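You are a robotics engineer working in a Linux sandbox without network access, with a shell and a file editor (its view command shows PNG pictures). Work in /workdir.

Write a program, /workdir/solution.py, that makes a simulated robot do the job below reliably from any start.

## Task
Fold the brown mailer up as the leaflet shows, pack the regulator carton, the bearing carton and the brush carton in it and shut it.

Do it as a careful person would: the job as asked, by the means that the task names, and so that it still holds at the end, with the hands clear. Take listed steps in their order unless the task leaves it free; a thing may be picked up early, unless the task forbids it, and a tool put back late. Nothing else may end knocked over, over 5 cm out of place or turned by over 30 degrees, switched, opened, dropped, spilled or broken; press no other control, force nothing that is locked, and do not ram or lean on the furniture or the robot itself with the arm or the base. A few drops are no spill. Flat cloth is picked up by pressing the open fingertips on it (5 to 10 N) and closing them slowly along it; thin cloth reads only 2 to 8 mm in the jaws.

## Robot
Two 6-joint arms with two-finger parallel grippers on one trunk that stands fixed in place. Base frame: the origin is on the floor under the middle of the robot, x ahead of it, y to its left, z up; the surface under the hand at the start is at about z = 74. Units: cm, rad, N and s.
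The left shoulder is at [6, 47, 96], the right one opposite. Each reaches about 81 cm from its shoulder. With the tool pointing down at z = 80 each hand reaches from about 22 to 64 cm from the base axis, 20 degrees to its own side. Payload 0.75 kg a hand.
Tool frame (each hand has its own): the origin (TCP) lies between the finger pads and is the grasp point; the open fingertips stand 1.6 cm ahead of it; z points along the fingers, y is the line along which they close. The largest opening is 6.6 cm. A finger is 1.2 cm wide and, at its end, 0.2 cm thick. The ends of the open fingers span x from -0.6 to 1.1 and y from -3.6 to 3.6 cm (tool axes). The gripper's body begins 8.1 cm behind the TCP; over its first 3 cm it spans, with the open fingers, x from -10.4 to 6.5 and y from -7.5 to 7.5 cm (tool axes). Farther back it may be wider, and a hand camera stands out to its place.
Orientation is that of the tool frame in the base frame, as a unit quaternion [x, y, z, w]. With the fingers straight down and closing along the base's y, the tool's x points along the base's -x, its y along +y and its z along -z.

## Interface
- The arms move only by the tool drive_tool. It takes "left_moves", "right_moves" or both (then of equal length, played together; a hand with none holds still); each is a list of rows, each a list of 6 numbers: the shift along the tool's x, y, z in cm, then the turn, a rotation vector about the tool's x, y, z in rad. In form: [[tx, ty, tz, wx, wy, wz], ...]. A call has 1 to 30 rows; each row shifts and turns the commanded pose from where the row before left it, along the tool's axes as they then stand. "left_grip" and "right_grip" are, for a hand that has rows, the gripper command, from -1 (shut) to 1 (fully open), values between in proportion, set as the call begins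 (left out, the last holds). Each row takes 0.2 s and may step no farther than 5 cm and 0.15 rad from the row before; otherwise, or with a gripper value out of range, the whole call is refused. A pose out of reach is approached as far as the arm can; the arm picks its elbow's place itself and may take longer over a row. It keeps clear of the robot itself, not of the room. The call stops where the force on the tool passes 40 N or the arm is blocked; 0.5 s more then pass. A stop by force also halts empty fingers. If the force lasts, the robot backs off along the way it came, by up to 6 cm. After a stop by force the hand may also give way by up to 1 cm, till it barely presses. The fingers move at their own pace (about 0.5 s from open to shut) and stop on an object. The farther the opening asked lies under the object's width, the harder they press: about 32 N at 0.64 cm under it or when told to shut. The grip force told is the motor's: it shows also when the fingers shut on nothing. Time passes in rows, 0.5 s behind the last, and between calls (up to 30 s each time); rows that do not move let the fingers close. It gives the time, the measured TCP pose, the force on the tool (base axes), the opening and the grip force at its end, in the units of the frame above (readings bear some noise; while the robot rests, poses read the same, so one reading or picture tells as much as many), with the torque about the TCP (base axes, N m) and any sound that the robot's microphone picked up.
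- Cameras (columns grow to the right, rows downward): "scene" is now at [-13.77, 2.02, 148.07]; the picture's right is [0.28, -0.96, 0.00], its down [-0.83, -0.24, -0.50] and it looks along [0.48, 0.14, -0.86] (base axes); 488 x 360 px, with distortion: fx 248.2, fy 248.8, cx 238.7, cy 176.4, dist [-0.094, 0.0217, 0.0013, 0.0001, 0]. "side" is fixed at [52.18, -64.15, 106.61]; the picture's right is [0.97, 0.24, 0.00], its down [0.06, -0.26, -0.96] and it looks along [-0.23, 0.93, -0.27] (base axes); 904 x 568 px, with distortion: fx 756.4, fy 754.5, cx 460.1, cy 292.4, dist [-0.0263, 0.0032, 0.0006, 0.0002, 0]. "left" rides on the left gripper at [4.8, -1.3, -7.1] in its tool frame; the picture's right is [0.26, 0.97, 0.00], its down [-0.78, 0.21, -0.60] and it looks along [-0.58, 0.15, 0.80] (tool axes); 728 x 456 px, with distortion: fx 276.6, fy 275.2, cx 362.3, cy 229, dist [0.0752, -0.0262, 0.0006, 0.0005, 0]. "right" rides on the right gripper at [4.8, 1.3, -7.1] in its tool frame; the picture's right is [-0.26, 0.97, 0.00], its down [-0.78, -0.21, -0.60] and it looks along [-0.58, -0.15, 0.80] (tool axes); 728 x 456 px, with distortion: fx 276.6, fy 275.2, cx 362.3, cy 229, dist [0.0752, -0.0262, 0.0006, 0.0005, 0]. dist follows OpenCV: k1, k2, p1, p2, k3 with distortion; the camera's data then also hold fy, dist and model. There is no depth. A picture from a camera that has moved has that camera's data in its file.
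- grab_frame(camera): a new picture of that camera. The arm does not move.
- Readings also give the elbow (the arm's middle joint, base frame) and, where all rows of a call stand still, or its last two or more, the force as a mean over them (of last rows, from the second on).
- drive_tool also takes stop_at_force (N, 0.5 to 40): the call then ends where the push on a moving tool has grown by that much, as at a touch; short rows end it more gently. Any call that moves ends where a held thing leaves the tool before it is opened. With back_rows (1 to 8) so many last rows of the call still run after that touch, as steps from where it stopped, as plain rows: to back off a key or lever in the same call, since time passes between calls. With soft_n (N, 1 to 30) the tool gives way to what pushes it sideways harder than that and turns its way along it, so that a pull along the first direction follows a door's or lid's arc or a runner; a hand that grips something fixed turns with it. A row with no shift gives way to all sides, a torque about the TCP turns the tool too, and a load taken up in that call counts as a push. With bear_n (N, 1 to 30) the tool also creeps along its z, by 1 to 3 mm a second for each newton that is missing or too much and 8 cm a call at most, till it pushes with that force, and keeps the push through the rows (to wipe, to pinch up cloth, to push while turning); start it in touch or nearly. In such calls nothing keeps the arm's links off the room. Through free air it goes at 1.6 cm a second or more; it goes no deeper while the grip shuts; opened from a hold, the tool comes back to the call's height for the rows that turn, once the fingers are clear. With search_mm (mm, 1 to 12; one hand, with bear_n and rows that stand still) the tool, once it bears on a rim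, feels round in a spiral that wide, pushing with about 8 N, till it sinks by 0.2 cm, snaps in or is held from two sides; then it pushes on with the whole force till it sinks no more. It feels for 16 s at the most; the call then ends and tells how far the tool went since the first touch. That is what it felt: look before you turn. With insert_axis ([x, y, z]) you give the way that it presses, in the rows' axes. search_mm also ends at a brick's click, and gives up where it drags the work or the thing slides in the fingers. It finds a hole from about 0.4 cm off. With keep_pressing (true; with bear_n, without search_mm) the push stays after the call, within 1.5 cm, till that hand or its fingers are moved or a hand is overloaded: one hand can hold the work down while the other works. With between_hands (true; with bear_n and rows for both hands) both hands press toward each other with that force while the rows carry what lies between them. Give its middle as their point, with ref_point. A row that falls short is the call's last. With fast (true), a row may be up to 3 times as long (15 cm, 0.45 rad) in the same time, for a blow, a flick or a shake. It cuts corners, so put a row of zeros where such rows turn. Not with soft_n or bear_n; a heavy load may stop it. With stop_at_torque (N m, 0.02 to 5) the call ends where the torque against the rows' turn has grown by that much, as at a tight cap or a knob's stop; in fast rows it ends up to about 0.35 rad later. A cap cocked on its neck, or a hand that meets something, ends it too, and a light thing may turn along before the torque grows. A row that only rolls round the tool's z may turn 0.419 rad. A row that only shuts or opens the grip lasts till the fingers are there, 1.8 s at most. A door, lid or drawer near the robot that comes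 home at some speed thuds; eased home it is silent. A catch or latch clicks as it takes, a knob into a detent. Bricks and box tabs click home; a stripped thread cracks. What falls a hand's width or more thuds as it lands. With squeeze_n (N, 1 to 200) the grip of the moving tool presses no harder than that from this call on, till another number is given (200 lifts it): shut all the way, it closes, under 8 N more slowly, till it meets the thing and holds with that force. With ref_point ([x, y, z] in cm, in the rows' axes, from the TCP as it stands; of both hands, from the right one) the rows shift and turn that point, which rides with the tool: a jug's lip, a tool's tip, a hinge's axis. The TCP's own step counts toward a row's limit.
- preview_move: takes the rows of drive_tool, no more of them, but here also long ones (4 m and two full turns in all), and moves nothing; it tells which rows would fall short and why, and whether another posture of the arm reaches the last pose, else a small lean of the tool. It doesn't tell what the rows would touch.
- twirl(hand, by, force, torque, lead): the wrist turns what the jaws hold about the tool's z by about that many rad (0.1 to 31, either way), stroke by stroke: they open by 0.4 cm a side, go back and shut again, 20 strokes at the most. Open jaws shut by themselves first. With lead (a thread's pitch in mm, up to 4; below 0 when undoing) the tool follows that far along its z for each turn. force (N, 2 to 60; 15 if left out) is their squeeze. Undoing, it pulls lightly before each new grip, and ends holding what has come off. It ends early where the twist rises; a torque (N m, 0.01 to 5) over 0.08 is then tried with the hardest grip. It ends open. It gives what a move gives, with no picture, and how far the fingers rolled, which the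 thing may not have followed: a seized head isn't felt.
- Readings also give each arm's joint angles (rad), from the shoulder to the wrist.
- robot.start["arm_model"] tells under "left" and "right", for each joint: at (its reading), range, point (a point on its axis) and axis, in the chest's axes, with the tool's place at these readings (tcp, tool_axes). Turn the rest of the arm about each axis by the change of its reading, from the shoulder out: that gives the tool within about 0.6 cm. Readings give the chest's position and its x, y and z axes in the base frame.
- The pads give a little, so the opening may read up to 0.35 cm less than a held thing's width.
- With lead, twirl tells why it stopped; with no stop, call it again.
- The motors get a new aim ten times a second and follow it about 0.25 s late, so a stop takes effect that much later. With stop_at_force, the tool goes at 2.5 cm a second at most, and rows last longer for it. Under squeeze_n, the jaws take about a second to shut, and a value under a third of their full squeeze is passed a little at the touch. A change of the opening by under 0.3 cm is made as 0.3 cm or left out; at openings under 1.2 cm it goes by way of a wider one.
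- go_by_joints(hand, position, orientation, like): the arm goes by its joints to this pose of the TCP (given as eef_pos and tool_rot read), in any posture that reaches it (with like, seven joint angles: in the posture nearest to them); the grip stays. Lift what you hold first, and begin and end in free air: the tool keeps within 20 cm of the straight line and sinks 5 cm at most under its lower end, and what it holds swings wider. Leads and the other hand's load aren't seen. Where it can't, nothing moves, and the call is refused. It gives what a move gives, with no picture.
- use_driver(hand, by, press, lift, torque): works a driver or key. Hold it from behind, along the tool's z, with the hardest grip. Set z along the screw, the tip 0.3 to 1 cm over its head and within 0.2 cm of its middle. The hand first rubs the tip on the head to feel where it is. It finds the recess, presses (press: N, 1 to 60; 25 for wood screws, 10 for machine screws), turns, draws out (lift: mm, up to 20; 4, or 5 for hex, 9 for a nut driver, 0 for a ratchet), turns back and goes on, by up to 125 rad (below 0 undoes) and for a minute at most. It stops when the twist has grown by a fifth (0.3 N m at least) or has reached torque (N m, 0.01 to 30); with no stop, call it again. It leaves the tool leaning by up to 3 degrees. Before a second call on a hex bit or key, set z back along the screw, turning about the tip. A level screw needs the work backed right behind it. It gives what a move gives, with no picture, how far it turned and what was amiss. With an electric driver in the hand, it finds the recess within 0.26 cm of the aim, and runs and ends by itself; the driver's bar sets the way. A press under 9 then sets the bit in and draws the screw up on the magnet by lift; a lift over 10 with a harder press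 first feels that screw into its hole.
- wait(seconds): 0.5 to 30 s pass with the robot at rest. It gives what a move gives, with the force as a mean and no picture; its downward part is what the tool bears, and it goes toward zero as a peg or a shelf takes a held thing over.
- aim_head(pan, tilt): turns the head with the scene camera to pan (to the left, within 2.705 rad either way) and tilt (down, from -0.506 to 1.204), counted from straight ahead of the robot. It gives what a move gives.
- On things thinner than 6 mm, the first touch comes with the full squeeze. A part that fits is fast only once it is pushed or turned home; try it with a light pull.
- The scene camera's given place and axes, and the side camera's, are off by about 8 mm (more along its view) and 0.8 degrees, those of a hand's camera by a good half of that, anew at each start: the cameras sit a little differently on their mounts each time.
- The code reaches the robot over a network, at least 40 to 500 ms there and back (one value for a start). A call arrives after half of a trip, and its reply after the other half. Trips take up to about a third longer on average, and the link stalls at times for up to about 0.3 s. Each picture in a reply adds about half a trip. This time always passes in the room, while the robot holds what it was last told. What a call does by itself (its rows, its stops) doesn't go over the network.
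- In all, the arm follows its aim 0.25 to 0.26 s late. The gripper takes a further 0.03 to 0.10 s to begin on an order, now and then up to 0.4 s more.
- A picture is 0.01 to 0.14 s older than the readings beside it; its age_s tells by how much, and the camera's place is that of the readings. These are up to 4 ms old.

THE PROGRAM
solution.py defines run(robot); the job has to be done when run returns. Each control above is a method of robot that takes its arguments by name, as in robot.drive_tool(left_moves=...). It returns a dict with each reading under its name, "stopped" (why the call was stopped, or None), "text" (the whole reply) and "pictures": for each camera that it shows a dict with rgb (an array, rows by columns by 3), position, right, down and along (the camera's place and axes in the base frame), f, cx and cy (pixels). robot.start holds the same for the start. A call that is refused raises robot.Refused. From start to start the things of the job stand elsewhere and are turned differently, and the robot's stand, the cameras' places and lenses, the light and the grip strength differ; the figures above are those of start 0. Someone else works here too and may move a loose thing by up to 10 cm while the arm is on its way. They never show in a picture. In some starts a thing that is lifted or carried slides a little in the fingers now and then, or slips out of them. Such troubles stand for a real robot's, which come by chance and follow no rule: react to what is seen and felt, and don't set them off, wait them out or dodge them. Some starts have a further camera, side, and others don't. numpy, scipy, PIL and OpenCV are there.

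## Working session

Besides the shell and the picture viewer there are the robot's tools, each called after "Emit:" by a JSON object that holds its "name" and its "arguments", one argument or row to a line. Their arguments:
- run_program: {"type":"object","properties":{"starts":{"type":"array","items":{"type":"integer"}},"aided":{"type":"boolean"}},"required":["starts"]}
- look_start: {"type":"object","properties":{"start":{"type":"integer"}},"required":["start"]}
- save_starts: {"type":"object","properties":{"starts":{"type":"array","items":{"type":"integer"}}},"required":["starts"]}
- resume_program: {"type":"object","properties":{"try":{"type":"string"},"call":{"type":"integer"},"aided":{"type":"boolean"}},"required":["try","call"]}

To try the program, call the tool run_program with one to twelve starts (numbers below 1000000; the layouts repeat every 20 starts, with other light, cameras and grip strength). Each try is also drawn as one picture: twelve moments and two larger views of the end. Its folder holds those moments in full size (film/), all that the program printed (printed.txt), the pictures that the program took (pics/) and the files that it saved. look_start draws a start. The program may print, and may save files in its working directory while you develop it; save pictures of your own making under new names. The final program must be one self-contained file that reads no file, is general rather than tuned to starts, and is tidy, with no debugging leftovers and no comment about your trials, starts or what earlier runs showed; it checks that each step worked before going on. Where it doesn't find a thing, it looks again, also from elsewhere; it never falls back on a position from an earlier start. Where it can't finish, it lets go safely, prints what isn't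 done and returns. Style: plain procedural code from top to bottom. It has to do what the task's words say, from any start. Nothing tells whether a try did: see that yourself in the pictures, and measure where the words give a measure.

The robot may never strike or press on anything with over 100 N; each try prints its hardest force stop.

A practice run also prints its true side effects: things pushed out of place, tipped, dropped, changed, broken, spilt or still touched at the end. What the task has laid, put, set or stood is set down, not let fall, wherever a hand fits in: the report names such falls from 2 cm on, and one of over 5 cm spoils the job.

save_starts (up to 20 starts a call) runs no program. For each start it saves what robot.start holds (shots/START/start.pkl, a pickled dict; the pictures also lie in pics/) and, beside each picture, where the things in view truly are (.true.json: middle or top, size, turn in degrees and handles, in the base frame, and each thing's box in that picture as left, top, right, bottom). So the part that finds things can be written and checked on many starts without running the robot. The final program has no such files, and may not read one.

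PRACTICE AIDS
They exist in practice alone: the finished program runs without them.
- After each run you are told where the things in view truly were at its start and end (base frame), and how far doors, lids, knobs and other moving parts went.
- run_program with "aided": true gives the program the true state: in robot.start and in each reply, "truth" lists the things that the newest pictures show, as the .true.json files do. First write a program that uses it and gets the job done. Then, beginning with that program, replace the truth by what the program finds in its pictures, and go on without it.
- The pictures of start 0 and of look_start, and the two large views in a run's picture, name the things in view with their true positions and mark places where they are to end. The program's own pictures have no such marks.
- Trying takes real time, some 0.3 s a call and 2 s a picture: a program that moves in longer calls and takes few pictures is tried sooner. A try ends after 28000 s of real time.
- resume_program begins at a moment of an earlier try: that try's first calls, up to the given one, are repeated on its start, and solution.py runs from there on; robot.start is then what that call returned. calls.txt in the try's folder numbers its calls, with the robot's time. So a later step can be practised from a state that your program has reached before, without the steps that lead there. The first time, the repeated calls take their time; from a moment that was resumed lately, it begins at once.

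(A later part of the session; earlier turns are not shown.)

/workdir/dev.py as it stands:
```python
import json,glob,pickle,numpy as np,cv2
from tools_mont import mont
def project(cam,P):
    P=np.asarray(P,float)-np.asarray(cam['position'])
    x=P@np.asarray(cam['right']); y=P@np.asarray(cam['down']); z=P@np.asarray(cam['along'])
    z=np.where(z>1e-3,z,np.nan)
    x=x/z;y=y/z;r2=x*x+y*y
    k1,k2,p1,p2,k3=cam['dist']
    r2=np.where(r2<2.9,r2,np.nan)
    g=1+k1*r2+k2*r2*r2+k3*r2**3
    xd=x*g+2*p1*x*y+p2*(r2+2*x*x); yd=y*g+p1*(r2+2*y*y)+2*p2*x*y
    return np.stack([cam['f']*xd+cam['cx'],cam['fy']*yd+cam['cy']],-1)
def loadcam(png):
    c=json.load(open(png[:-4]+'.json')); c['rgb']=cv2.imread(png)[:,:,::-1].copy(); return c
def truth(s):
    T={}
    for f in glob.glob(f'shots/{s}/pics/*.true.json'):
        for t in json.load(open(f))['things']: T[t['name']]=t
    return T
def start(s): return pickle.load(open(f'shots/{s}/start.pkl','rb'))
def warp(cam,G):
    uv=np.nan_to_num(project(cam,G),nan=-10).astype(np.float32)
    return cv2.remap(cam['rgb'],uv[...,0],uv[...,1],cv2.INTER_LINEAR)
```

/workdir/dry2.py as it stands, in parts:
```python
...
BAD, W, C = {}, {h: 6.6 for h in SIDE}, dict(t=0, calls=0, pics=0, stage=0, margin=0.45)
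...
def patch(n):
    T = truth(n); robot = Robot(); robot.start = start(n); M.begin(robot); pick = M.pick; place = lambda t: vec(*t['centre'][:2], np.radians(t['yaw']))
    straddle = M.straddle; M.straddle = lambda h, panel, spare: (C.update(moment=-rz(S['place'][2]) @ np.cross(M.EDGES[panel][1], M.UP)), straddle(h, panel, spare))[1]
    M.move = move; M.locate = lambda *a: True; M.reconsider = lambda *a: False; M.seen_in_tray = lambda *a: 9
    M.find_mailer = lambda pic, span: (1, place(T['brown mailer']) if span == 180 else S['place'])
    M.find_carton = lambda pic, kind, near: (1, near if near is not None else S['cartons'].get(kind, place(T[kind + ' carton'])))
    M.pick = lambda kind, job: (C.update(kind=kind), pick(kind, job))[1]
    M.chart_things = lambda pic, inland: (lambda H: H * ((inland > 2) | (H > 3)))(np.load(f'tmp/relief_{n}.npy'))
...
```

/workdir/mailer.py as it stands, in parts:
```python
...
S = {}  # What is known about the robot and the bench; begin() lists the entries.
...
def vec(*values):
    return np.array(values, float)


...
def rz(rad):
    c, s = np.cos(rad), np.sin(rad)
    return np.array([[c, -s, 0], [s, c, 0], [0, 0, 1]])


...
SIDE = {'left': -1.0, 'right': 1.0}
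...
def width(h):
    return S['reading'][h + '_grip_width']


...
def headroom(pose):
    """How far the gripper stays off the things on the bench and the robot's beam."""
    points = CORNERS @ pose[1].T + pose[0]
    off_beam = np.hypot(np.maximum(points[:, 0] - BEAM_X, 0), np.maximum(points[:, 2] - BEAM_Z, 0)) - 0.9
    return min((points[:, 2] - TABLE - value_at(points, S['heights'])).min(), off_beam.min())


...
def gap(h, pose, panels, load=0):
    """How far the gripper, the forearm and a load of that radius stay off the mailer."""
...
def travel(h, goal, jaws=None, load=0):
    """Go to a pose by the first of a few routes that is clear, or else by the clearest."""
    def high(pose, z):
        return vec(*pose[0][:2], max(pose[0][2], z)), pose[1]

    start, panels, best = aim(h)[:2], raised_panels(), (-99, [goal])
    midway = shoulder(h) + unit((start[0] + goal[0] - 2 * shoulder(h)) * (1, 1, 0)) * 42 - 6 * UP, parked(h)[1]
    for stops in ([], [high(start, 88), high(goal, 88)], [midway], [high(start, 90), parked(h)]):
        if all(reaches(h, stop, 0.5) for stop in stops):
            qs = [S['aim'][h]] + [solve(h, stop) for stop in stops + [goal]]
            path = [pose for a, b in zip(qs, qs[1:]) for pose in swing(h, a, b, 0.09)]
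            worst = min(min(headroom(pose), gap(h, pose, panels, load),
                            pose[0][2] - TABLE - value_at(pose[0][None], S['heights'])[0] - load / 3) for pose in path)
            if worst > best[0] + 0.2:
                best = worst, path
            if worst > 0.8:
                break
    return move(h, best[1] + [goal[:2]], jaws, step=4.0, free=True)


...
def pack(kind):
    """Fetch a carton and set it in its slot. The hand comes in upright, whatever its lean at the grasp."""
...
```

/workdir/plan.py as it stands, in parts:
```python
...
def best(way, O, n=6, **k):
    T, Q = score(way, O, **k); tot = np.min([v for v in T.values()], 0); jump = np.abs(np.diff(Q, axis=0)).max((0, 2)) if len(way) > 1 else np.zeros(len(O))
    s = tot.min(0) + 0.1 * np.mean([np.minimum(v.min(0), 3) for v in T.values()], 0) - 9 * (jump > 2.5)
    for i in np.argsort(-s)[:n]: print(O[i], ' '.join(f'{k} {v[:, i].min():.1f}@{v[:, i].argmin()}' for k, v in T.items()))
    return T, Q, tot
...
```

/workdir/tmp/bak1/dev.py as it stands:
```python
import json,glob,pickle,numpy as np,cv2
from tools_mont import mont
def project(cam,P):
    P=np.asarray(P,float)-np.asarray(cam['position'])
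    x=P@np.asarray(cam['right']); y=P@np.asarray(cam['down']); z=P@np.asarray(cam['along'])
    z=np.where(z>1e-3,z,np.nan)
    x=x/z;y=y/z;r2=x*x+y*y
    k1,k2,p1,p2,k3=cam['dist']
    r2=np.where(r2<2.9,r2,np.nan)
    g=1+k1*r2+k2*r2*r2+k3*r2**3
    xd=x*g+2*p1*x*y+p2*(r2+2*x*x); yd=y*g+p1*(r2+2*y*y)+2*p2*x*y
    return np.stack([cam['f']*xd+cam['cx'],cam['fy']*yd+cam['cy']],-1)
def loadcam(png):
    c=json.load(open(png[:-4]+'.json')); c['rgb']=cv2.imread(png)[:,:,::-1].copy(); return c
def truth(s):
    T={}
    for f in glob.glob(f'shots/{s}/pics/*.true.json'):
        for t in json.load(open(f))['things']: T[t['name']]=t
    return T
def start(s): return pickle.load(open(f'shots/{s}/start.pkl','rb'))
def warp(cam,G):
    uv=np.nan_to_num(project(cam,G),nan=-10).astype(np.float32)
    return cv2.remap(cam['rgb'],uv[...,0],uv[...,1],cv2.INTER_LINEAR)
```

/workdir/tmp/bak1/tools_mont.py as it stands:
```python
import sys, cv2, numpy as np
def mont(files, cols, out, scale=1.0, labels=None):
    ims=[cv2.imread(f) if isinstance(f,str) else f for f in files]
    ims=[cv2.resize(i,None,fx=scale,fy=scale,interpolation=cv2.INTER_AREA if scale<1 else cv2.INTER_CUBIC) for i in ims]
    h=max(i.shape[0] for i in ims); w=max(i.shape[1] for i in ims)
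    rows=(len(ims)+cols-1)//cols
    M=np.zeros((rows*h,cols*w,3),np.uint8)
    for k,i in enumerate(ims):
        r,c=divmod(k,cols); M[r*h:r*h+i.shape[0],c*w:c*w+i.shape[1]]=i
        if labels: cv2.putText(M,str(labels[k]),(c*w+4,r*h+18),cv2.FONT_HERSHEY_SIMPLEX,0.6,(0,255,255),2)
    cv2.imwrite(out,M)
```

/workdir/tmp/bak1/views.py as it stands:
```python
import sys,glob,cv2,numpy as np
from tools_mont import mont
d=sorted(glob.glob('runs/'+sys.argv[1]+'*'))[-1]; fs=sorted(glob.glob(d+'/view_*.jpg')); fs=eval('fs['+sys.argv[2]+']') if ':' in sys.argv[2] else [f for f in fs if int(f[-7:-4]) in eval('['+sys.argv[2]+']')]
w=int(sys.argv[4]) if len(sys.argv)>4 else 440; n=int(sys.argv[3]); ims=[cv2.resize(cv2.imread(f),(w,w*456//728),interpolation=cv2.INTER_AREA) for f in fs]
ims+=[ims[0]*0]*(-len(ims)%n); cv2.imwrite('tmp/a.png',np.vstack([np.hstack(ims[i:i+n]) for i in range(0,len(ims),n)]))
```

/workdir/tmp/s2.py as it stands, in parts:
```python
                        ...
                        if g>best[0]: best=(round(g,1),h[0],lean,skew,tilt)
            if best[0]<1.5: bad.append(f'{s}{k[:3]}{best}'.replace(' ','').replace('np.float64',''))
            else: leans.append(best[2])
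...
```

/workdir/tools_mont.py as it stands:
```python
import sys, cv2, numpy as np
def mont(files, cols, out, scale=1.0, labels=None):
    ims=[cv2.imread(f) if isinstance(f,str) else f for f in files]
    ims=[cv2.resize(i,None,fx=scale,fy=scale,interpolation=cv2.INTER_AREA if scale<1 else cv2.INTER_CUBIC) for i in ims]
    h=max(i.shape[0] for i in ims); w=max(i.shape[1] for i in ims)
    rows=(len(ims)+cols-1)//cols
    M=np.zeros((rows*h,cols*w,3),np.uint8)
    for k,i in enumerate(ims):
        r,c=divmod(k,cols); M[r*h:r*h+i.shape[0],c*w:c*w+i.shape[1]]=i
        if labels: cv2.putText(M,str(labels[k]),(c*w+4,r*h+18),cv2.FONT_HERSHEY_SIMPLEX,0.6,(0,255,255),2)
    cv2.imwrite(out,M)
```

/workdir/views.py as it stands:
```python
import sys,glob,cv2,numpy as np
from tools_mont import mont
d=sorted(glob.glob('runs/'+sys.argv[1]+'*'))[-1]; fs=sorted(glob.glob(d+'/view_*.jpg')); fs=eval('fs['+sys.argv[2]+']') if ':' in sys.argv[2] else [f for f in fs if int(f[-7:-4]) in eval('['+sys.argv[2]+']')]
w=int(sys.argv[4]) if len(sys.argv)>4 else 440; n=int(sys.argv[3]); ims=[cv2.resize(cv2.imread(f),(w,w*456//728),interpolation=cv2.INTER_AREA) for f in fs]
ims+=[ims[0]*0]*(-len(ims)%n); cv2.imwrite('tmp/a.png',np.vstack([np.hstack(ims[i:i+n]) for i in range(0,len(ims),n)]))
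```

```bash
cd /workdir; awk '/MARK 11 /,/MARK 13 /' runs/070_start5/log.txt | cut -c1-210; awk '/MARK 14 /,/MARK 15 /' runs/070_start5/log.txt | cut -c1-210 | tail -18
```

```text
MARK 11 roll and lock the left wall | call 388 t 949.1 @37.4,6.9,74.1 -89/0 bw=88 lbe=90 rlw=4 rbe=90 tf=62 low=90 lwt=80 row=90 rfe=90 liw=99 rwt=80 lfe=90 riw=99 fw=90 
389 glance:851 l [-20.8 -2.9 15.1] e [0.2 -0.4 0.1] F [1 3 -1] w 6.58 
 view 54 glance:853 left wrong=1.8 [37.27 7.45 -90.94] err [-0.13 0.65 -1.94] 
391 place_tray:1803 l [-25.5 -7.6 22.2] e [-0. 0. 0.2] F [1 0 -2] w 6.58 
392 place_tray:1806 r [5.4 -5.4 5.] e [-0. -0. 0.] F [-2 2 3] w 0.24 
393 haul:1365 r [5. -5.6 5.1] e [-0.4 -0.2 0.1] F [-2 1 5] w 0.24 @36.0,1.5,74.3 -88/1 
394 leave_front:1665 r [7.1 -5.8 10.2] e [0.1 -0.2 -0.6] F [-4 3 -2] w 3.02 tf=60 
396 glance:851 r [20.9 -2.7 15.2] e [-0.1 -0.2 0.2] F [-3 3 -2] w 6.6 
 view 55 glance:853 right wrong=3.8 [35.98 1.43 -88.52] lid=2.0 err [-0.02 -0.07 -0.52] 
398 glance:851 l [-21. -2.7 14.8] e [0. -0.2 -0.2] F [0 1 2] w 6.58 
 view 56 glance:853 left wrong=3.4 [36.08 2.1 -87.88] lid=0.4 err [0.08 0.6 0.12] 
MARK 12 bring the tray to the packing place | call 399 t 973.9 @36.0,1.5,74.1 -88/0 bw=89 lbe=90 rlw=4 rbe=90 tf=60 low=90 lwt=80 row=90 rfe=90 liw=99 rwt=80 lfe=90 riw=99 fw=90 
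400 travel:804 l [-31.2 -4.9 22.] e [-0.1 0. 0.] F [0 1 -2] w 6.58 
402 travel:804 r [9. 16.7 8.7] e [0. 0.1 0.2] F [1 -1 1] w 6.6 
 view 57 approach:1048 right regulator 0.87 [53.09 -3.14 87.09] true ([53.1, -3.2, 75.0], 88.0)
 pick regulator hand=right lean=22 mount=1 tilt=0 None
404 lower_onto:1071 r [7.4 17. 4.5] e [0.2 0.3 0.2] F [4 -5 1] w 6.6 
405 lower_onto:1071 r [7.1 16.7 2.7] e [-0.1 0. -0.1] F [0 0 1] w 6.6 
 view 58 lower_onto:1072 right regulator 0.8 [53.07 -3.13 86.99] true ([53.1, -3.2, 75.0], 88.0)
407 lower_onto:1076 r [7.3 16.3 1.3] e [0.1 -0.4 -0.4] F [5 -5 2] w 6.6 
408 lower_onto:1076 r [7.1 16.7 0.9] e [-0.1 -0. 0.] F [5 -5 2] w 6.6 
409 pick:1084 r [6.9 16.9 1.] e [-0.2 0.2 0.2] F [0 0 -1] w 5.14 
410 pick:1086 r [7.2 16.7 4.9] e [-0. 0. -0.6] F [-5 6 -3] w 5.14 reg[53.2, -3.4, 78.9]88/1 
413 travel:804 r [19. -2.8 7.6] e [0. 0.2 0.6] F [2 -2 0] w 5.14 reg[34.9, -17.7, 81.4]3/22 
414 put:1098 r [-2.1 -1.4 10.6] e [0.1 0.1 -0.1] F [7 -4 -2] w 5.14 reg[35.7, 3.5, 84.5]3/22 tf=70 
415 put:1103 r [-2.3 -1.1 9.6] e [-0.1 0.4 0.2] F [-5 4 11] w 5.14 @36.1,1.5,74.4 -88/2 reg[36.0, 3.6, 83.6]3/22 tf=82 
416 put:1103 r [-2.5 -0.5 9.] e [-0.3 1. 2.1] F [-3 3 20] w 5.14 @36.1,1.5,74.5 -88/4 reg[36.5, 3.9, 82.9]3/21 tf=93 
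417 put:1103 r [-2.7 -0. 8.] e [-0.5 1.5 3.1] F [1 3 30] w 5.14 reg[37.0, 4.1, 81.9]3/20 tf=103 
418 put:1103 r [-3.1 1. 8.8] e [-0.9 2.5 4.8] F [1 1 10] w 5.14 @36.1,1.6,74.9 -88/8 reg[38.1, 4.4, 82.7]4/19 tf=100 stopped in row 1 (right hand): the force on the tool passed its limit at 42 N (the readings a
419 put:1103 r [-2. -2.2 2.7] e [0.2 -0.7 -0.5] F [2 -2 5] w 5.14 @36.0,1.5,74.1 -88/0 reg[34.9, 3.3, 76.6]3/19 
420 put:1105 r [-1.9 -2.3 2.4] e [0.3 -0.8 -0.8] F [5 -3 3] w 5.16 
421 put:1108 r [-2.1 -2.3 0.7] e [0.1 -0.8 -0.5] F [4 -2 11] w 5.21 reg[34.8, 3.4, 75.3]2/0 
422 put:1111 r [-2. -2.4 2.] e [0.2 -0.9 -1.3] F [-1 0 -2] w 5.78 
423 put:1113 r [-2.1 -2.3 8.9] e [0.1 -0.8 -1.7] F [-2 0 -4] w 5.78 tf=56 
 view 59 in tray regulator 14.52 
425 pack:1217 r [19. -2.8 7.5] e [-0. 0.2 0.5] F [0 0 3] w 5.78 @37.4,1.2,74.1 -91/0 reg[36.4, 3.1, 75.3]-1/0 tf=54 
MARK 13 pack the regulator carton | call 425 t 1038.3 @37.4,1.2,74.1 -91/0 bw=90 lbe=90 rlw=4 rbe=90 tf=54 low=90 lwt=80 row=90 rfe=90 liw=99 rwt=80 lfe=90 riw=99 fw=90 
454 lower_onto:1076 l [-1.6 25.2 1.2] e [0.1 0.1 0.2] F [-2 -2 1] w 5.81 
455 pick:1084 l [-1.7 25.4 1.2] e [-0. 0.2 0.1] F [-1 -2 1] w 3.5 
456 pick:1086 l [-2.2 24.5 3.8] e [-0.5 -0.5 -1.8] F [6 6 -3] w 3.5 bru[59.1, 5.8, 77.4]-19/3 
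458 travel:804 l [-18.8 -2.6 6.8] e [0.2 0.4 0.5] F [-2 -2 2] w 3.5 bru[33.5, 20.8, 81.2]-176/40 
459 put:1098 l [3. -1.5 9.9] e [-0.1 0. -0.] F [-7 -3 0] w 3.5 @38.1,0.9,74.1 -96/0 reg[37.2, 2.8, 75.3]-5/0 bea[35.4, 4.4, 77.1]-3/0 bru[35.5, -1.0, 84.2]-176/39 tf=58 
460 put:1103 l [3.1 -1.5 8.7] e [0. 0. -0.1] F [1 0 2] w 3.5 bru[35.6, -1.0, 83.0]-176/39 
461 put:1103 l [3.1 -1.6 6.1] e [0. -0.1 0.] F [1 0 1] w 3.5 bru[35.5, -1.0, 80.4]-176/39 
462 put:1103 l [3.1 -1.5 4.5] e [-0. -0. 0.4] F [-1 -1 9] w 3.5 bru[35.5, -1.0, 78.9]-176/39 
463 put:1103 l [3.5 -1.3 4.3] e [0.4 0.2 1.1] F [1 1 14] w 3.5 reg[37.2, 2.6, 75.7]-5/9 bea[35.3, 3.9, 77.7]-3/9 
464 put:1103 l [3. -0.5 3.] e [-0.1 1. 0.5] F [-3 0 16] w 3.5 reg[37.2, 2.7, 75.3]-5/0 bea[35.4, 4.4, 77.1]-3/0 bru[36.5, -0.9, 77.0]-177/1 
465 put:1105 l [3. -0.7 2.5] e [-0.1 0.8 0.1] F [3 4 15] w 3.72 
466 put:1108 l [3. -0.7 2.5] e [-0.1 0.8 1.1] F [-8 -1 30] w 3.74 
467 put:1108 l [3. -0.7 2.5] e [-0.1 0.8 1.1] F [-6 -2 36] w 3.74 
468 put:1111 l [2.9 -1.7 2.5] e [-0.2 -0.2 -0.9] F [-1 0 0] w 4.22 @37.6,1.0,74.2 -94/0 reg[36.5, 3.0, 75.3]-4/0 bea[34.7, 4.6, 77.2]-2/0 bru[36.1, -1.4, 76.0]177/36 
469 put:1113 l [2.8 -1.9 7.9] e [-0.3 -0.4 -2.] F [1 2 -3] w 4.25 
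 view 65 in tray brush 14.2 
471 pack:1217 l [-18.9 -3.4 6.3] e [0.1 -0.4 -0.] F [0 1 2] w 4.25 
MARK 15 pack the brush carton | call 471 t 1141.7 @37.5,1.1,74.1 -94/0 bw=90 lbe=90 rlw=4 rbe=90 tf=57 low=90 lwt=80 row=90 rfe=90 liw=99 rwt=80 lfe=90 riw=99 fw=89 
```

```bash
cd /workdir; awk '/MARK 5 /,/MARK 7 /' runs/070_start5/log.txt | cut -c1-200 | head -34; awk '/MARK 15 /,0' runs/070_start5/log.txt | cut -c1-190 | grep -v "fold_wing" | head -90
```

```text
MARK 5 pry up its side and front panels | call 216 t 504.1 @38.1,6.7,74.2 -90/0 bw=47 rlw=3 tf=12 liw=20 rwt=2 riw=14 fw=18 
217 overfold_back:1527 l [-7. 5.1 27.1] e [0. 0.1 0.1] F [-2 -4 0] w 0.0 
218 overfold_back:1528 l [-5.5 20.4 11.3] e [-1. 1. 0.8] F [-1 6 5] w 0.0 bw=27 tf=113 
219 overfold_back:1530 l [-4.3 -0.7 4.] e [0.2 -1.4 -0.9] F [-2 -4 1] w 0.0 bw=38 
220 overfold_back:1531 l [-4.4 -0.8 3.1] e [0.1 -1.2 -0.9] F [-2 -3 2] w 0.0 
221 overfold_back:1533 l [-10.5 13.3 18.6] e [0.5 -0.7 -0.9] F [0 1 -3] w 0.0 tf=68 
222 overfold_back:1535 l [-16.8 2. 22.9] e [0.2 -0. -0.1] F [0 3 -1] w 0.0 bw=40 
223 glance:851 l [-20.9 -2.6 15.2] e [0.1 -0.1 0.2] F [1 4 -1] w 6.6 
 view 40 glance:853 left wrong=3.6 [38.18 6.73 -91.] back=73.7 front=18.9 left_back_ear=-26.0 err [0.08 0.03 -1.] 
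 doubts glance:853 [0.6, 3.2] CHANGED {'back': 50}
 view 41 glance:853 left wrong=1.5 [38.16 6.8 -91.04] back=40.2 front=19.3 left_back_ear=0.5 err [0.06 0.1 -1.04] 
225 overfold_back:1527 l [-7. 5. 27.1] e [-0. -0. 0.1] F [-1 -3 0] w 0.0 
226 overfold_back:1528 l [-4.8 21. 8.9] e [-0.3 0.4 0.2] F [0 1 4] w 0.0 
227 overfold_back:1530 l [-4.1 0.5 5.2] e [0.4 -0.3 0.3] F [-4 -5 13] w 0.0 bw=140 lbe=-6 rbe=-7 
228 overfold_back:1531 l [-4.1 0.2 4.8] e [0.4 -0.2 0.8] F [-8 -7 22] w 0.0 bw=144 lbe=-14 rbe=-14 
229 crease:1510 l [-4.1 -0. 4.5] e [-0. -0.2 -0.3] F [2 10 12] w 0.0 bw=147 lbe=-22 rbe=-22 
230 crease:1510 l [-4.1 -0.2 4.3] e [-0. -0.2 -0.2] F [1 13 15] w 0.0 bw=149 lbe=-27 rbe=-27 
231 crease:1510 l [-4.1 -0.5 4.] e [0. -0.2 -0.3] F [2 16 23] w 0.0 bw=152 lbe=-36 rbe=-36 
232 crease:1510 l [-4.2 -0.7 3.7] e [-0. -0.3 -0.4] F [3 16 20] w 0.0 bw=156 lbe=-49 rbe=-49 
233 crease:1510 l [-4.2 -1.2 2.9] e [-0. -0.5 -0.7] F [6 16 17] w 0.0 bw=162 lbe=-72 rbe=-72 
234 overfold_back:1533 l [-10.8 13.7 18.8] e [0.2 -0.3 -0.7] F [0 1 -4] w 0.0 bw=81 lbe=-38 rbe=-38 
235 overfold_back:1535 l [-17.2 1.9 23.1] e [-0.2 -0.1 0.1] F [1 4 -1] w 0.0 
236 glance:851 l [-21. -2.6 15.] e [-0. -0.1 0.] F [0 4 0] w 6.6 
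 view 42 glance:853 left wrong=0.9 [38. 6.75 -90.47] back=81.8 front=18.7 left_back_ear=-39.0 err [0.1 0.05 -0.47] 
 doubts glance:853 [-4.3, -12.5]
MARK 6 fold the back wall up | call 237 t 556.0 @37.9,6.7,74.2 -90/0 bw=81 lbe=-38 rlw=4 rbe=-38 tf=67 liw=20 rwt=2 riw=14 fw=18 
238 reach_front:1552 l [-19.9 -6. 20.1] e [0.1 -0. 0.1] F [-1 1 -2] w 6.6 
240 reach_front:1552 l [-11.8 -8.8 14.1] e [0.2 0.2 0.1] F [-3 -2 0] w 6.6 
241 raise_front:1559 l [3.8 -9.1 7.7] e [-0.2 -0.1 -0.3] F [-4 -2 0] w 6.6 
242 raise_front:1560 l [3.8 -9.9 0.6] e [-0.2 0.2 0.2] F [-6 -1 16] w 6.6 fw=14 
243 raise_front:1561 l [3.8 -9.9 0.6] e [-0. -0. -0.] F [-3 -2 4] w 6.6 
244 raise_front:1569 l [3.7 -7.2 3.7] e [-0.3 0.2 -0.9] F [2 -2 -5] w 6.6 fw=40 
245 raise_front:1570 l [4.4 -1.9 6.] e [0.4 -1. -0.1] F [-7 -6 2] w 6.6 bw=84 fw=93 
246 raise_front:1571 l [3.9 -7. 10.3] e [-0.1 0. -0.7] F [0 1 -3] w 6.6 fw=46 
MARK 15 pack the brush carton | call 471 t 1141.7 @37.5,1.1,74.1 -94/0 bw=90 lbe=90 rlw=4 rbe=90 tf=57 low=90 lwt=80 row=90 rfe=90 liw=99 rwt=80 lfe=90 riw=99 fw=89 
472 travel:804 r [21.1 -2.3 15.1] e [0.1 0.2 0.1] F [2 -3 1] w 6.58 
473 glance:851 r [20.9 -2.2 15.1] e [-0.1 0.3 0.1] F [2 -3 0] w 6.58 
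 view 66 glance:853 right wrong=6.9 [37.36 1.01 -94.14] lid=0.4 tuck=15.0 err [-0.14 -0.09 -0.14] 
475 travel:804 l [-21. -2.7 14.8] e [-0. -0.2 -0.2] F [1 4 -1] w 6.6 
476 glance:851 l [-21.1 -2.7 14.9] e [-0.1 -0.2 -0.1] F [1 3 -2] w 6.6 
 view 67 glance:853 left wrong=3.7 [37.59 1.58 -94.13] lid=0.7 tuck=15.0 err [0.09 0.48 -0.13] 
478 beside_lid:1831 l [-23.8 2. 21.3] e [0.2 0. 0.3] F [1 -4 1] w 6.6 
479 take_tuck:1838 l [-16. 4.5 21.] e [0. -0.2 -0.1] F [0 -1 1] w 6.6 
480 take_tuck:1840 l [-4.4 4.7 21.1] e [0.1 0.1 -0.] F [-1 -3 1] w 6.6 
481 take_tuck:1841 l [-4.4 5.4 21.9] e [0.1 0.7 0.8] F [2 2 8] w 0.22 l=-4 tf=24 
482 crease_tuck:1859 l [-4.4 2.7 16.] e [0.1 -0.2 -0.4] F [-1 -4 6] w 0.19 l=-1 llw=-5 tf=122 
483 crease_tuck:1859 l [-4.4 3.5 20.6] e [0.1 0.1 0.4] F [1 -1 6] w 0.22 @37.5,1.1,74.1 -95/0 llw=-1 tf=53 
MARK 16 fold the tuck flap | call 483 t 1176.1 @37.5,1.1,74.1 -95/0 bw=89 l=-3 lbe=90 rlw=4 rbe=90 tf=53 low=90 lwt=80 row=90 rfe=90 liw=99 rwt=80 lfe=90 riw=99 fw=89 
495 beside_lid:1831 r [24. 2.1 21.1] e [0. 0.1 0.1] F [-1 2 -2] w 6.6 
496 take_tuck:1838 r [16. 3.1 20.1] e [0. -0.3 -0.2] F [0 0 1] w 6.6 
497 take_tuck:1840 r [4.5 3.6 20.3] e [-0. 0.2 0.] F [3 -4 2] w 6.6 rlw=101 
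498 take_tuck:1841 r [4.4 3.6 20.2] e [-0.1 0.2 -0.] F [3 -2 3] w 0.19 rlw=92 tf=51 
499 leave_tuck:1848 l [-17. 3.4 20.1] e [-0. 0. -0.1] F [0 4 -3] w 3.98 
MARK 17 fold the wings | call 511 t 1245.3 @37.3,1.1,74.1 -94/0 bw=90 l=-3 llw=90 lbe=90 rlw=91 rbe=90 tf=51 low=90 lwt=81 row=90 rfe=90 liw=99 rwt=80 lfe=90 riw=99 fw=90 
512 dip_lid:1900 r [4.3 -7.5 10.2] e [-0.2 -0.3 -0.] F [3 -3 5] w 0.19 @37.4,1.2,74.1 -93/0 l=64 
513 dip_lid:1900 r [4.2 -3.5 16.8] e [-0.3 -0.5 -0.4] F [2 -2 1] w 0.19 @37.7,1.2,74.2 -93/0 bru[36.3, -1.3, 75.1]177/0 l=34 tf=46 
514 leave_tuck:1848 r [17. -2.9 17.1] e [-0. 0. -0.1] F [-1 1 -4] w 3.98 
515 beside_lid:1831 r [24.1 2.1 21.1] e [0.1 0.1 0.1] F [-1 1 -3] w 6.6 tf=50 
516 hold_rim:1910 l [-18.1 -1. 13.] e [-0.1 -0. -0.] F [0 3 -2] w 0.0 
517 hold_rim:1911 l [-10.4 -0.8 9.2] e [0.1 0.2 0.2] F [0 -2 1] w 0.0 
518 hold_rim:1911 l [-8.5 -0.9 8.4] e [-0. 0.3 0.3] F [-2 -2 1] w 0.0 
519 hold_rim:1911 l [-8.4 -0.9 8.] e [-0.1 0.4 0.3] F [-2 -4 3] w 0.0 
520 hold_rim:1912 l [-8.4 -0.8 7.6] e [-0.1 0.4 0.5] F [-6 -5 12] w 0.0 
521 hold_rim:1913 l [-8.7 -0.9 7.2] e [-0.3 -0.1 -0.4] F [-2 -1 9] w 0.0 
522 tuck_in:1936 r [14.1 -3.1 21.9] e [0.1 -0.1 -0.1] F [2 -1 0] w 3.98 
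523 tuck_in:1937 r [0.1 -0.8 20.1] e [0.1 0. -0.1] F [6 -4 -2] w 3.98 
524 tuck_in:1938 r [-0. -1.2 18.] e [-0. 0.1 -0.1] F [0 1 1] w 3.98 
525 tuck_in:1938 r [-0. -1.7 17.] e [-0. 0.1 -0.2] F [0 0 2] w 3.98 tf=54 
526 tuck_in:1938 r [-0.1 -1.7 16.1] e [-0.1 0.1 -0.] F [0 0 3] w 3.98 tf=66 
527 tuck_in:1938 r [-0.2 -2. 14.7] e [-0.3 -0.1 -0.] F [0 0 3] w 4.01 l=39 tf=79 
528 tuck_in:1938 r [-0.2 -2. 13.5] e [-0.4 -0.5 -0.1] F [-1 0 2] w 4.01 l=44 tf=93 
529 tuck_in:1938 r [-0.1 -1.7 12.6] e [-0.5 -0.5 0.] F [0 -2 3] w 4.03 @37.8,1.1,74.1 -92/0 l=47 tf=105 
530 tuck_in:1938 r [-0.1 -1.8 11.5] e [-0.6 -0.6 -0.1] F [-5 1 3] w 4.06 l=54 tf=112 
531 tuck_in:1938 r [-0. -2.3 10.6] e [-0.6 -0.8 -0.2] F [-6 0 1] w 4.06 l=60 
532 tuck_in:1938 r [0.1 -2.6 9.4] e [-0.5 -0.7 -0.3] F [-6 0 1] w 4.03 l=68 
533 tuck_in:1938 r [0.1 -2.8 8.8] e [-0.4 -0.5 0.] F [1 -1 3] w 4.03 @38.2,1.0,74.1 -92/0 reg[37.0, 3.0, 75.3]-2/0 bea[35.3, 4.6, 77.1]-1/0 bru[36.7, -1.6, 75.1]178/0 l=72 
534 tuck_in:1940 r [-0.1 -2.8 9.6] e [-0.1 0.4 0.2] F [4 -2 2] w 4.01 l=70 tf=104 
535 press_lid:1950 r [-0.1 -3.9 10.] e [-0.1 0.8 0.4] F [4 -1 2] w 6.6 @38.2,1.0,74.4 -92/2 
536 press_lid:1951 r [-0.3 -3.2 9.3] e [-0.3 1.9 2.2] F [10 0 28] w 6.58 @38.2,1.0,74.1 -92/0 l=76 tf=99 
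537 press_lid:1952 r [-0.2 -2.9 9.3] e [-0.2 2.2 2.4] F [9 -1 35] w 6.58 l=78 tf=97 
538 press_lid:1953 r [-0.3 -2.8 13.6] e [-0.1 0.1 -0.6] F [-1 0 -2] w 6.6 l=74 tf=101 
539 shut_lid:1966 l [-8.8 -1.7 11.1] e [-0.1 -0. -0.1] F [1 3 -3] w 0.0 
540 shut_lid:1968 l [-20.9 -2.3 15.2] e [0.1 0.2 0.2] F [1 0 -4] w 6.6 
541 glance:851 r [20.7 -3. 15.2] e [-0.3 -0.5 0.2] F [-2 3 -1] w 6.6 
 view 70 glance:853 right wrong=1.4 [37.98 0.88 -91.93] lid=75.5 tuck=97.1 err [-0.22 -0.12 0.07] 
 doubts glance:853 [-0.8, -13.3, -10.9, -5.0]
543 hold_rim:1910 l [-17.9 -1.1 13.2] e [0.1 -0.1 0.2] F [0 1 2] w 0.0 
544 hold_rim:1911 l [-10.5 -0.8 9.] e [-0. 0.2 0.] F [-2 -2 1] w 0.0 
545 hold_rim:1911 l [-8.5 -1.1 8.3] e [-0.1 0.1 0.] F [-2 -3 1] w 0.0 
546 hold_rim:1911 l [-8.3 -0.8 8.1] e [-0.1 0.3 0.1] F [-2 -3 2] w 0.0 
547 hold_rim:1912 l [-8.2 -0.4 8.1] e [0. 0.7 0.7] F [-4 -2 14] w 0.0 
548 hold_rim:1913 l [-8.2 -0.5 8.1] e [-0. -0. -0.] F [-2 1 15] w 0.0 
549 shut_lid:1964 r [0.2 -4.5 13.7] e [0.2 0.2 0.1] F [3 -2 0] w 6.6 
550 press_lid:1950 r [0.1 -4.5 9.8] e [0.1 0.2 0.1] F [0 0 3] w 6.6 
551 press_lid:1951 r [-0.3 -3.7 9.4] e [-0.3 1.4 2.4] F [9 -3 26] w 6.55 l=78 tf=97 
552 press_lid:1952 r [-0.3 -3.5 9.4] e [-0.3 1.6 2.5] F [9 -2 34] w 6.55 l=80 tf=94 
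553 press_lid:1953 r [-0.4 -3.3 13.8] e [-0.1 0.1 -0.6] F [-1 0 -2] w 6.6 l=74 tf=100 
554 shut_lid:1966 l [-8.4 -0.4 12.4] e [-0.2 0.1 -0.7] F [-1 -1 -3] w 0.0 
555 shut_lid:1968 l [-21. -2.7 15.1] e [0. -0.2 0.1] F [1 4 -2] w 6.6 
556 glance:851 r [21. -2.8 15.2] e [-0. -0.3 0.2] F [-3 3 -1] w 6.6 
 view 71 glance:853 right wrong=1.2 [38.01 0.84 -91.94] lid=75.7 tuck=93.3 err [-0.19 -0.16 0.06] 
 doubts glance:853 [-0.7, -13.1, -10.9, -4.0]
558 hold_rim:1910 l [-17.9 -1. 13.3] e [0.1 0. 0.3] F [1 1 1] w 0.0 
559 hold_rim:1911 l [-10.5 -0.5 9.1] e [-0. 0.5 0.1] F [-1 -2 2] w 0.0 
560 hold_rim:1911 l [-8.5 -1. 8.3] e [-0.1 0.4 0.1] F [-2 -3 2] w 0.0 
561 hold_rim:1911 l [-8.4 -0.8 8.1] e [-0.1 0.6 0.2] F [-2 -3 4] w 0.0 
562 hold_rim:1912 l [-8.2 -0.5 8.1] e [0. 0.9 0.8] F [-4 0 13] w 0.0 
563 hold_rim:1913 l [-8.3 -0.5 8.1] e [-0. -0. -0.] F [-2 -1 15] w 0.0 
564 shut_lid:1964 r [0.1 -4.4 14.1] e [0.1 0.2 0.4] F [4 -3 1] w 6.6 
565 press_lid:1950 r [-0.1 -4.5 9.8] e [-0.1 0.1 0.1] F [0 1 4] w 6.6 
566 press_lid:1951 r [-0.3 -3.7 9.5] e [-0.3 1.4 2.4] F [11 -4 27] w 6.53 l=80 tf=95 
567 press_lid:1952 r [-0.3 -3.6 9.5] e [-0.3 1.5 2.6] F [11 -5 37] w 6.5 
568 press_lid:1953 r [-0. -3.4 14.] e [0.2 0.2 -0.5] F [-1 1 -2] w 6.6 l=74 tf=100 
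569 shut_lid:1966 l [-8.5 -0.3 12.6] e [-0.2 0.2 -0.5] F [0 0 -4] w 0.0 
570 shut_lid:1968 l [-21. -2.6 15.2] e [-0. -0.1 0.2] F [2 4 -2] w 6.6 
571 glance:851 r [20.8 -2.7 14.9] e [-0.2 -0.2 -0.1] F [-2 4 0] w 6.6 
 view 72 glance:853 right wrong=1.3 [38.01 0.85 -91.99] lid=75.7 tuck=93.0 err [-0.19 -0.15 0.01] 
 doubts glance:853 [-0.7, -12.9, -10.2, -3.7]
FAILED [('shut_lid', 1976)] Stuck('the lid does not stay shut')
573 let_go:2005 l [-21. -2.8 15.2] e [0. -0.1 0.] F [2 3 -2] w 6.6 
574 let_go:2006 l [-21. -2.8 18.2] e [-0. -0.1 0.] F [1 0 -3] w 6.6 
575 let_go:2005 r [20.9 -2.7 15.] e [0. -0. 0.] F [-2 3 -1] w 6.6 
576 let_go:2006 r [20.9 -2.9 18.] e [0. -0.1 0.] F [0 0 -3] w 6.6 
```

```bash
cd /workdir; ls runs/070_start5/view_03[3-6]*; python views.py 070_start5 "65,59,55,56" 2 600
```

```text
runs/070_start5/view_033.jpg
runs/070_start5/view_033.pkl
runs/070_start5/view_034.jpg
runs/070_start5/view_034.pkl
runs/070_start5/view_035.jpg
runs/070_start5/view_035.pkl
runs/070_start5/view_036.jpg
runs/070_start5/view_036.pkl
```

View /workdir/tmp/a.png

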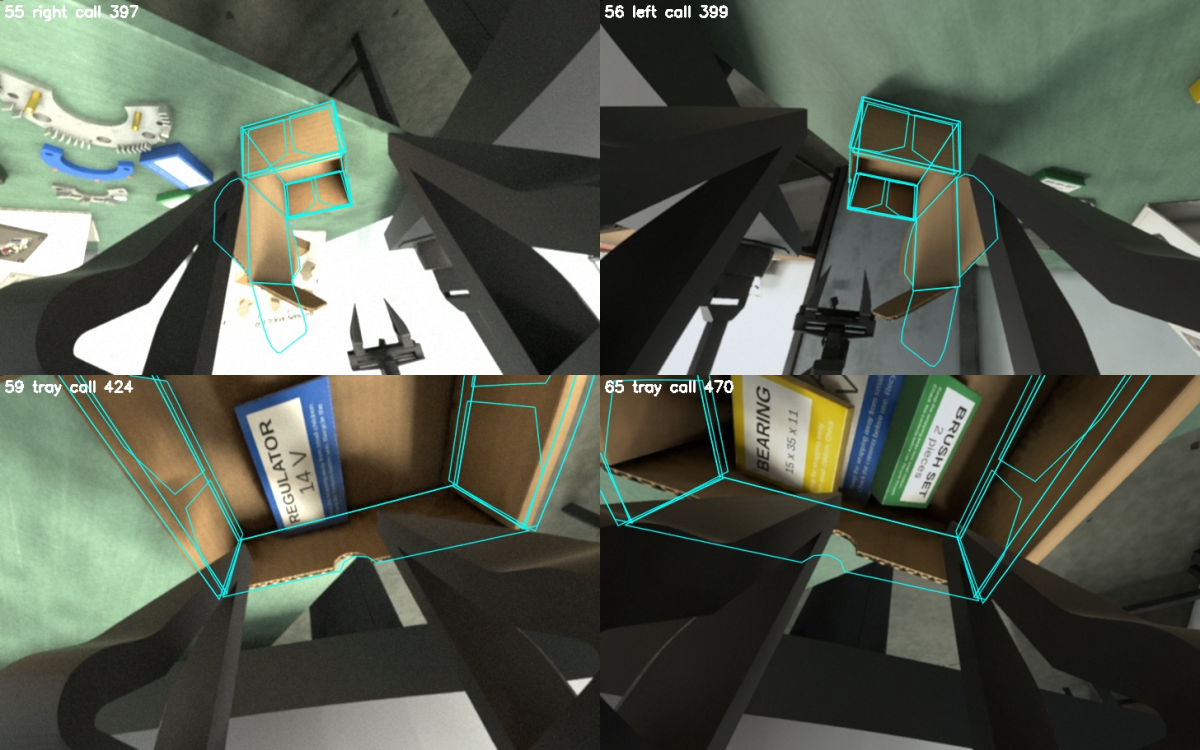

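```bash
cd /workdir; grep -B3 "MARK 5 " runs/070_start5/log.txt | cut -c1-200; cat > tmp/slots.py <<'E'
import pickle, glob, numpy as np, re, sys
sys.path.insert(0,'/workdir')
import mailer as M
for d in sorted(glob.glob('runs/06[5-9]*')+glob.glob('runs/0[7-9]*')+glob.glob('runs/1*')):
    if not glob.glob(d+'/log.txt'): continue
    log=open(d+'/log.txt').read(); out=''
    for n,kind in ((13,'regulator'),(14,'bearing'),(15,'brush')):
        try: s,D=pickle.load(open(f'{d}/mk_{n}.pkl','rb'))
        except Exception: continue
        T=D['T']; m=T['']; c=T[kind+' carton']; p=(np.array(c['centre'])-m['centre'])@M.rz(np.radians(m['yaw']))
        j=re.findall(rf'pick {kind} hand=(\w)\w+ lean=(\d+) mount=(-?\d) tilt=(-?\d) None',log)
        out+=f" | {kind[:3]} {','.join(j[-1]) if j else '':10s} {p[0]:4.1f} {p[1]:4.1f} {p[2]:3.1f} y{(c['yaw']-m['yaw']+45)%90-45:3.0f} t{c['tilt']:.0f}"
    if out: print(d[5:].ljust(12),out)
E
python tmp/slots.py
cat > tmp/tr.py <<'E'
import sys, pickle, numpy as np
sys.path.insert(0,'/workdir')
import dry2, mailer as M
from dry2 import *
patch(0); s,_=pickle.load(open('runs/070_start0/mk_14.pkl','rb')); S.update(s); W.update({h: M.width(h) for h in SIDE}); C['margin']=1.2
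S['cartons']['brush']=vec(51.49,9.8,np.radians(216.3))
import inspect
src=inspect.getsource(M.travel).replace("            if worst > best[0] + 0.2:","            print(h,len(stops),round(worst,2),[round(gap(h,p,panels,load),1) for p in path], [round(headroom(p),1) for p in path][:6], [tuple((p[0]-vec(*S['place'][:2],74)).round()) for p in path[::6]])\n            if worst > best[0] + 0.2:")
exec(src,M.__dict__)
M.pack('brush')
for k, v in BAD.items(): print('  ', *k, ' '.join(f'{a}={b}' for a, b in v.items()))
E
python tmp/tr.py | sed 's/np.float64//g; s/[()]//g' | cut -c1-600
```

```text
213 rock:1273 l [-2.9 -9.3 5.9] e [0.1 -0.1 -0.5] F [4 3 -2] w 6.6 fw=18 
215 glance:851 l [-21. -2.5 15.] e [-0. -0. 0.] F [1 4 -2] w 6.6 
 view 39 glance:853 left wrong=0.0 [38.16 6.74 -91.] back=47.2 lid=2.0 tuck=15.0 front=19.1 err [0.06 0.04 -1.] 
MARK 5 pry up its side and front panels | call 216 t 504.1 @38.1,6.7,74.2 -90/0 bw=47 rlw=3 tf=12 liw=20 rwt=2 riw=14 fw=18 
065_start2    | reg r,0,1,0    -1.8 -0.7 1.2 y  1 t0 | bea l,0,-1,0   -3.1 -1.4 3.0 y  1 t0
069_start4    | reg r,22,1,0   -1.7 -0.6 1.2 y  1 t0 | bea l,30,-1,0  -3.2 -1.3 3.0 y  2 t0 | bru l,38,1,0    2.9 -1.1 1.0 y  1 t0
069_start8    | reg r,0,-1,0   -1.9 -0.6 1.2 y  1 t0 | bea l,12,-1,0  -3.1 -1.3 3.0 y  0 t0
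069_start9    | reg r,0,-1,0   -1.8 -0.3 1.2 y  2 t0 | bea r,0,-1,0   -2.4 -1.8 3.0 y  1 t0 | bru r,0,-1,0    3.5 -1.1 1.0 y  0 t0
070_start0    | reg r,12,1,0   -1.7 -0.5 1.2 y  2 t0 | bea l,22,-1,0  -3.3 -0.9 3.0 y  0 t0 | bru l,0,1,0    -5.6 -2.3 4.7 y -1 t0
070_start21   | reg l,22,1,0   -2.7 -0.6 1.2 y  0 t0 | bea r,0,-1,0   -1.8 -1.8 3.0 y  0 t0 | bru l,12,-1,0   2.9 -1.2 1.0 y -1 t0
070_start3    | reg r,0,-1,0   -1.5 -0.5 1.2 y  2 t0 | bea r,30,-1,0  -2.2 -1.5 3.0 y  0 t0 | bru l,38,1,0    2.5 -0.6 1.0 y  1 t0
070_start5    | reg r,22,1,0   -1.9 -1.0 1.2 y  0 t0 | bea l,0,-1,0   -3.3 -3.0 3.0 y  2 t0 | bru l,38,-1,0   2.6 -1.3 1.9 y  0 t36
070_start6    | reg r,0,-1,0   -1.9 -0.4 1.2 y  1 t0 | bea r,22,-1,0  -2.5 -1.3 3.0 y  0 t0 | bru l,22,-1,0   2.8 -0.5 1.0 y -2 t0
070_start8    | reg r,0,-1,0   -2.0  0.0 1.2 y  1 t0 | bea l,12,-1,0  -3.2 -1.7 3.0 y  0 t0 | bru l,0,-1,-8   2.6 -0.9 1.0 y -1 t0
left 0 -2.92 [2.8, 1.3, 0.3, -1.3, -2.5, -2.3, -2.0, -1.0, -2.3, -2.7, -1.8, -2.9, -2.3, -1.1, 0.1, 1.1, 1.9] [7.1, 7.8, 8.7, 9.6, 10.7, 11.8] [-2.0, 18.0, 6.0, 7.0, 11.0, 8.0, 14.0, 8.0, 8.0]
left 1 -0.3 [4.5, 3.8, 3.2, 2.6, 1.9, 1.3, 1.0, 0.6, 0.0, -0.3, -0.1, 0.6, 1.4, 2.3, 1.8, 1.2, 0.9, 0.2, 0.4, 1.1, 1.0, 1.1, 1.2, 1.5, 1.6, 1.8, 1.9] [7.3, 8.0, 8.7, 9.6, 10.5, 11.5] [-3.0, 19.0, 7.0, 0.0, 17.0, 11.0, 3.0, 17.0, 15.0, 10.0, 12.0, 15.0, 16.0, 8.0, 10.0]
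left 2 1.9 [5.2, 6.0, 6.8, 7.6, 7.5, 7.7, 8.2, 8.9, 9.7, 10.7, 11.8, 12.9, 14.2, 15.4, 16.7, 18.0, 16.5, 15.1, 13.8, 12.6, 11.6, 10.8, 9.9, 8.7, 7.4, 6.3, 5.2, 4.3, 3.6, 3.0, 2.7, 2.3, 1.9] [9.1, 11.2, 12.7, 14.5, 14.9, 15.2] [-3.0, 19.0, 8.0, -3.0, 22.0, 18.0, -3.0, 28.0, 21.0, 2.0, 27.0, 23.0, 12.0, 18.0, 20.0, 17.0, 10.0, 12.0]
left 0 -2.87 [-0.1, -1.2, -2.2, -2.9, -2.1, -2.7, -2.4, -1.1, -1.8, -2.9, -2.9, -1.8, -0.6, 0.7, 2.5, 4.4] [10.6, 10.7, 10.7, 10.7, 10.7, 10.7] [17.0, 7.0, 5.0, 10.0, 10.0, 5.0, 2.0, 15.0, 5.0]
left 1 -1.18 [1.0, 0.9, 0.9, 0.6, 0.3, 0.0, 0.1, -0.6, -0.4, -1.2, -0.6, 0.9, 0.8, 0.4, -0.3, -0.4, -0.1, 0.5, 0.6, 1.0, 1.7, 2.2, 2.7, 3.4, 4.2, 4.4] [11.8, 13.0, 14.2, 15.2, 16.3, 17.2] [17.0, 8.0, 7.0, 11.0, 11.0, 13.0, 3.0, 16.0, 15.0, 1.0, 17.0, 10.0, -3.0, 19.0, 5.0]
   0 pick<pack lb:lid=0.5 lb:tuck=0.6
   0 put<pack lb:lid=0.2 lb:tuck=-0.1
   0 pack lb:lid=0.5 lb:tuck=-0.1
```

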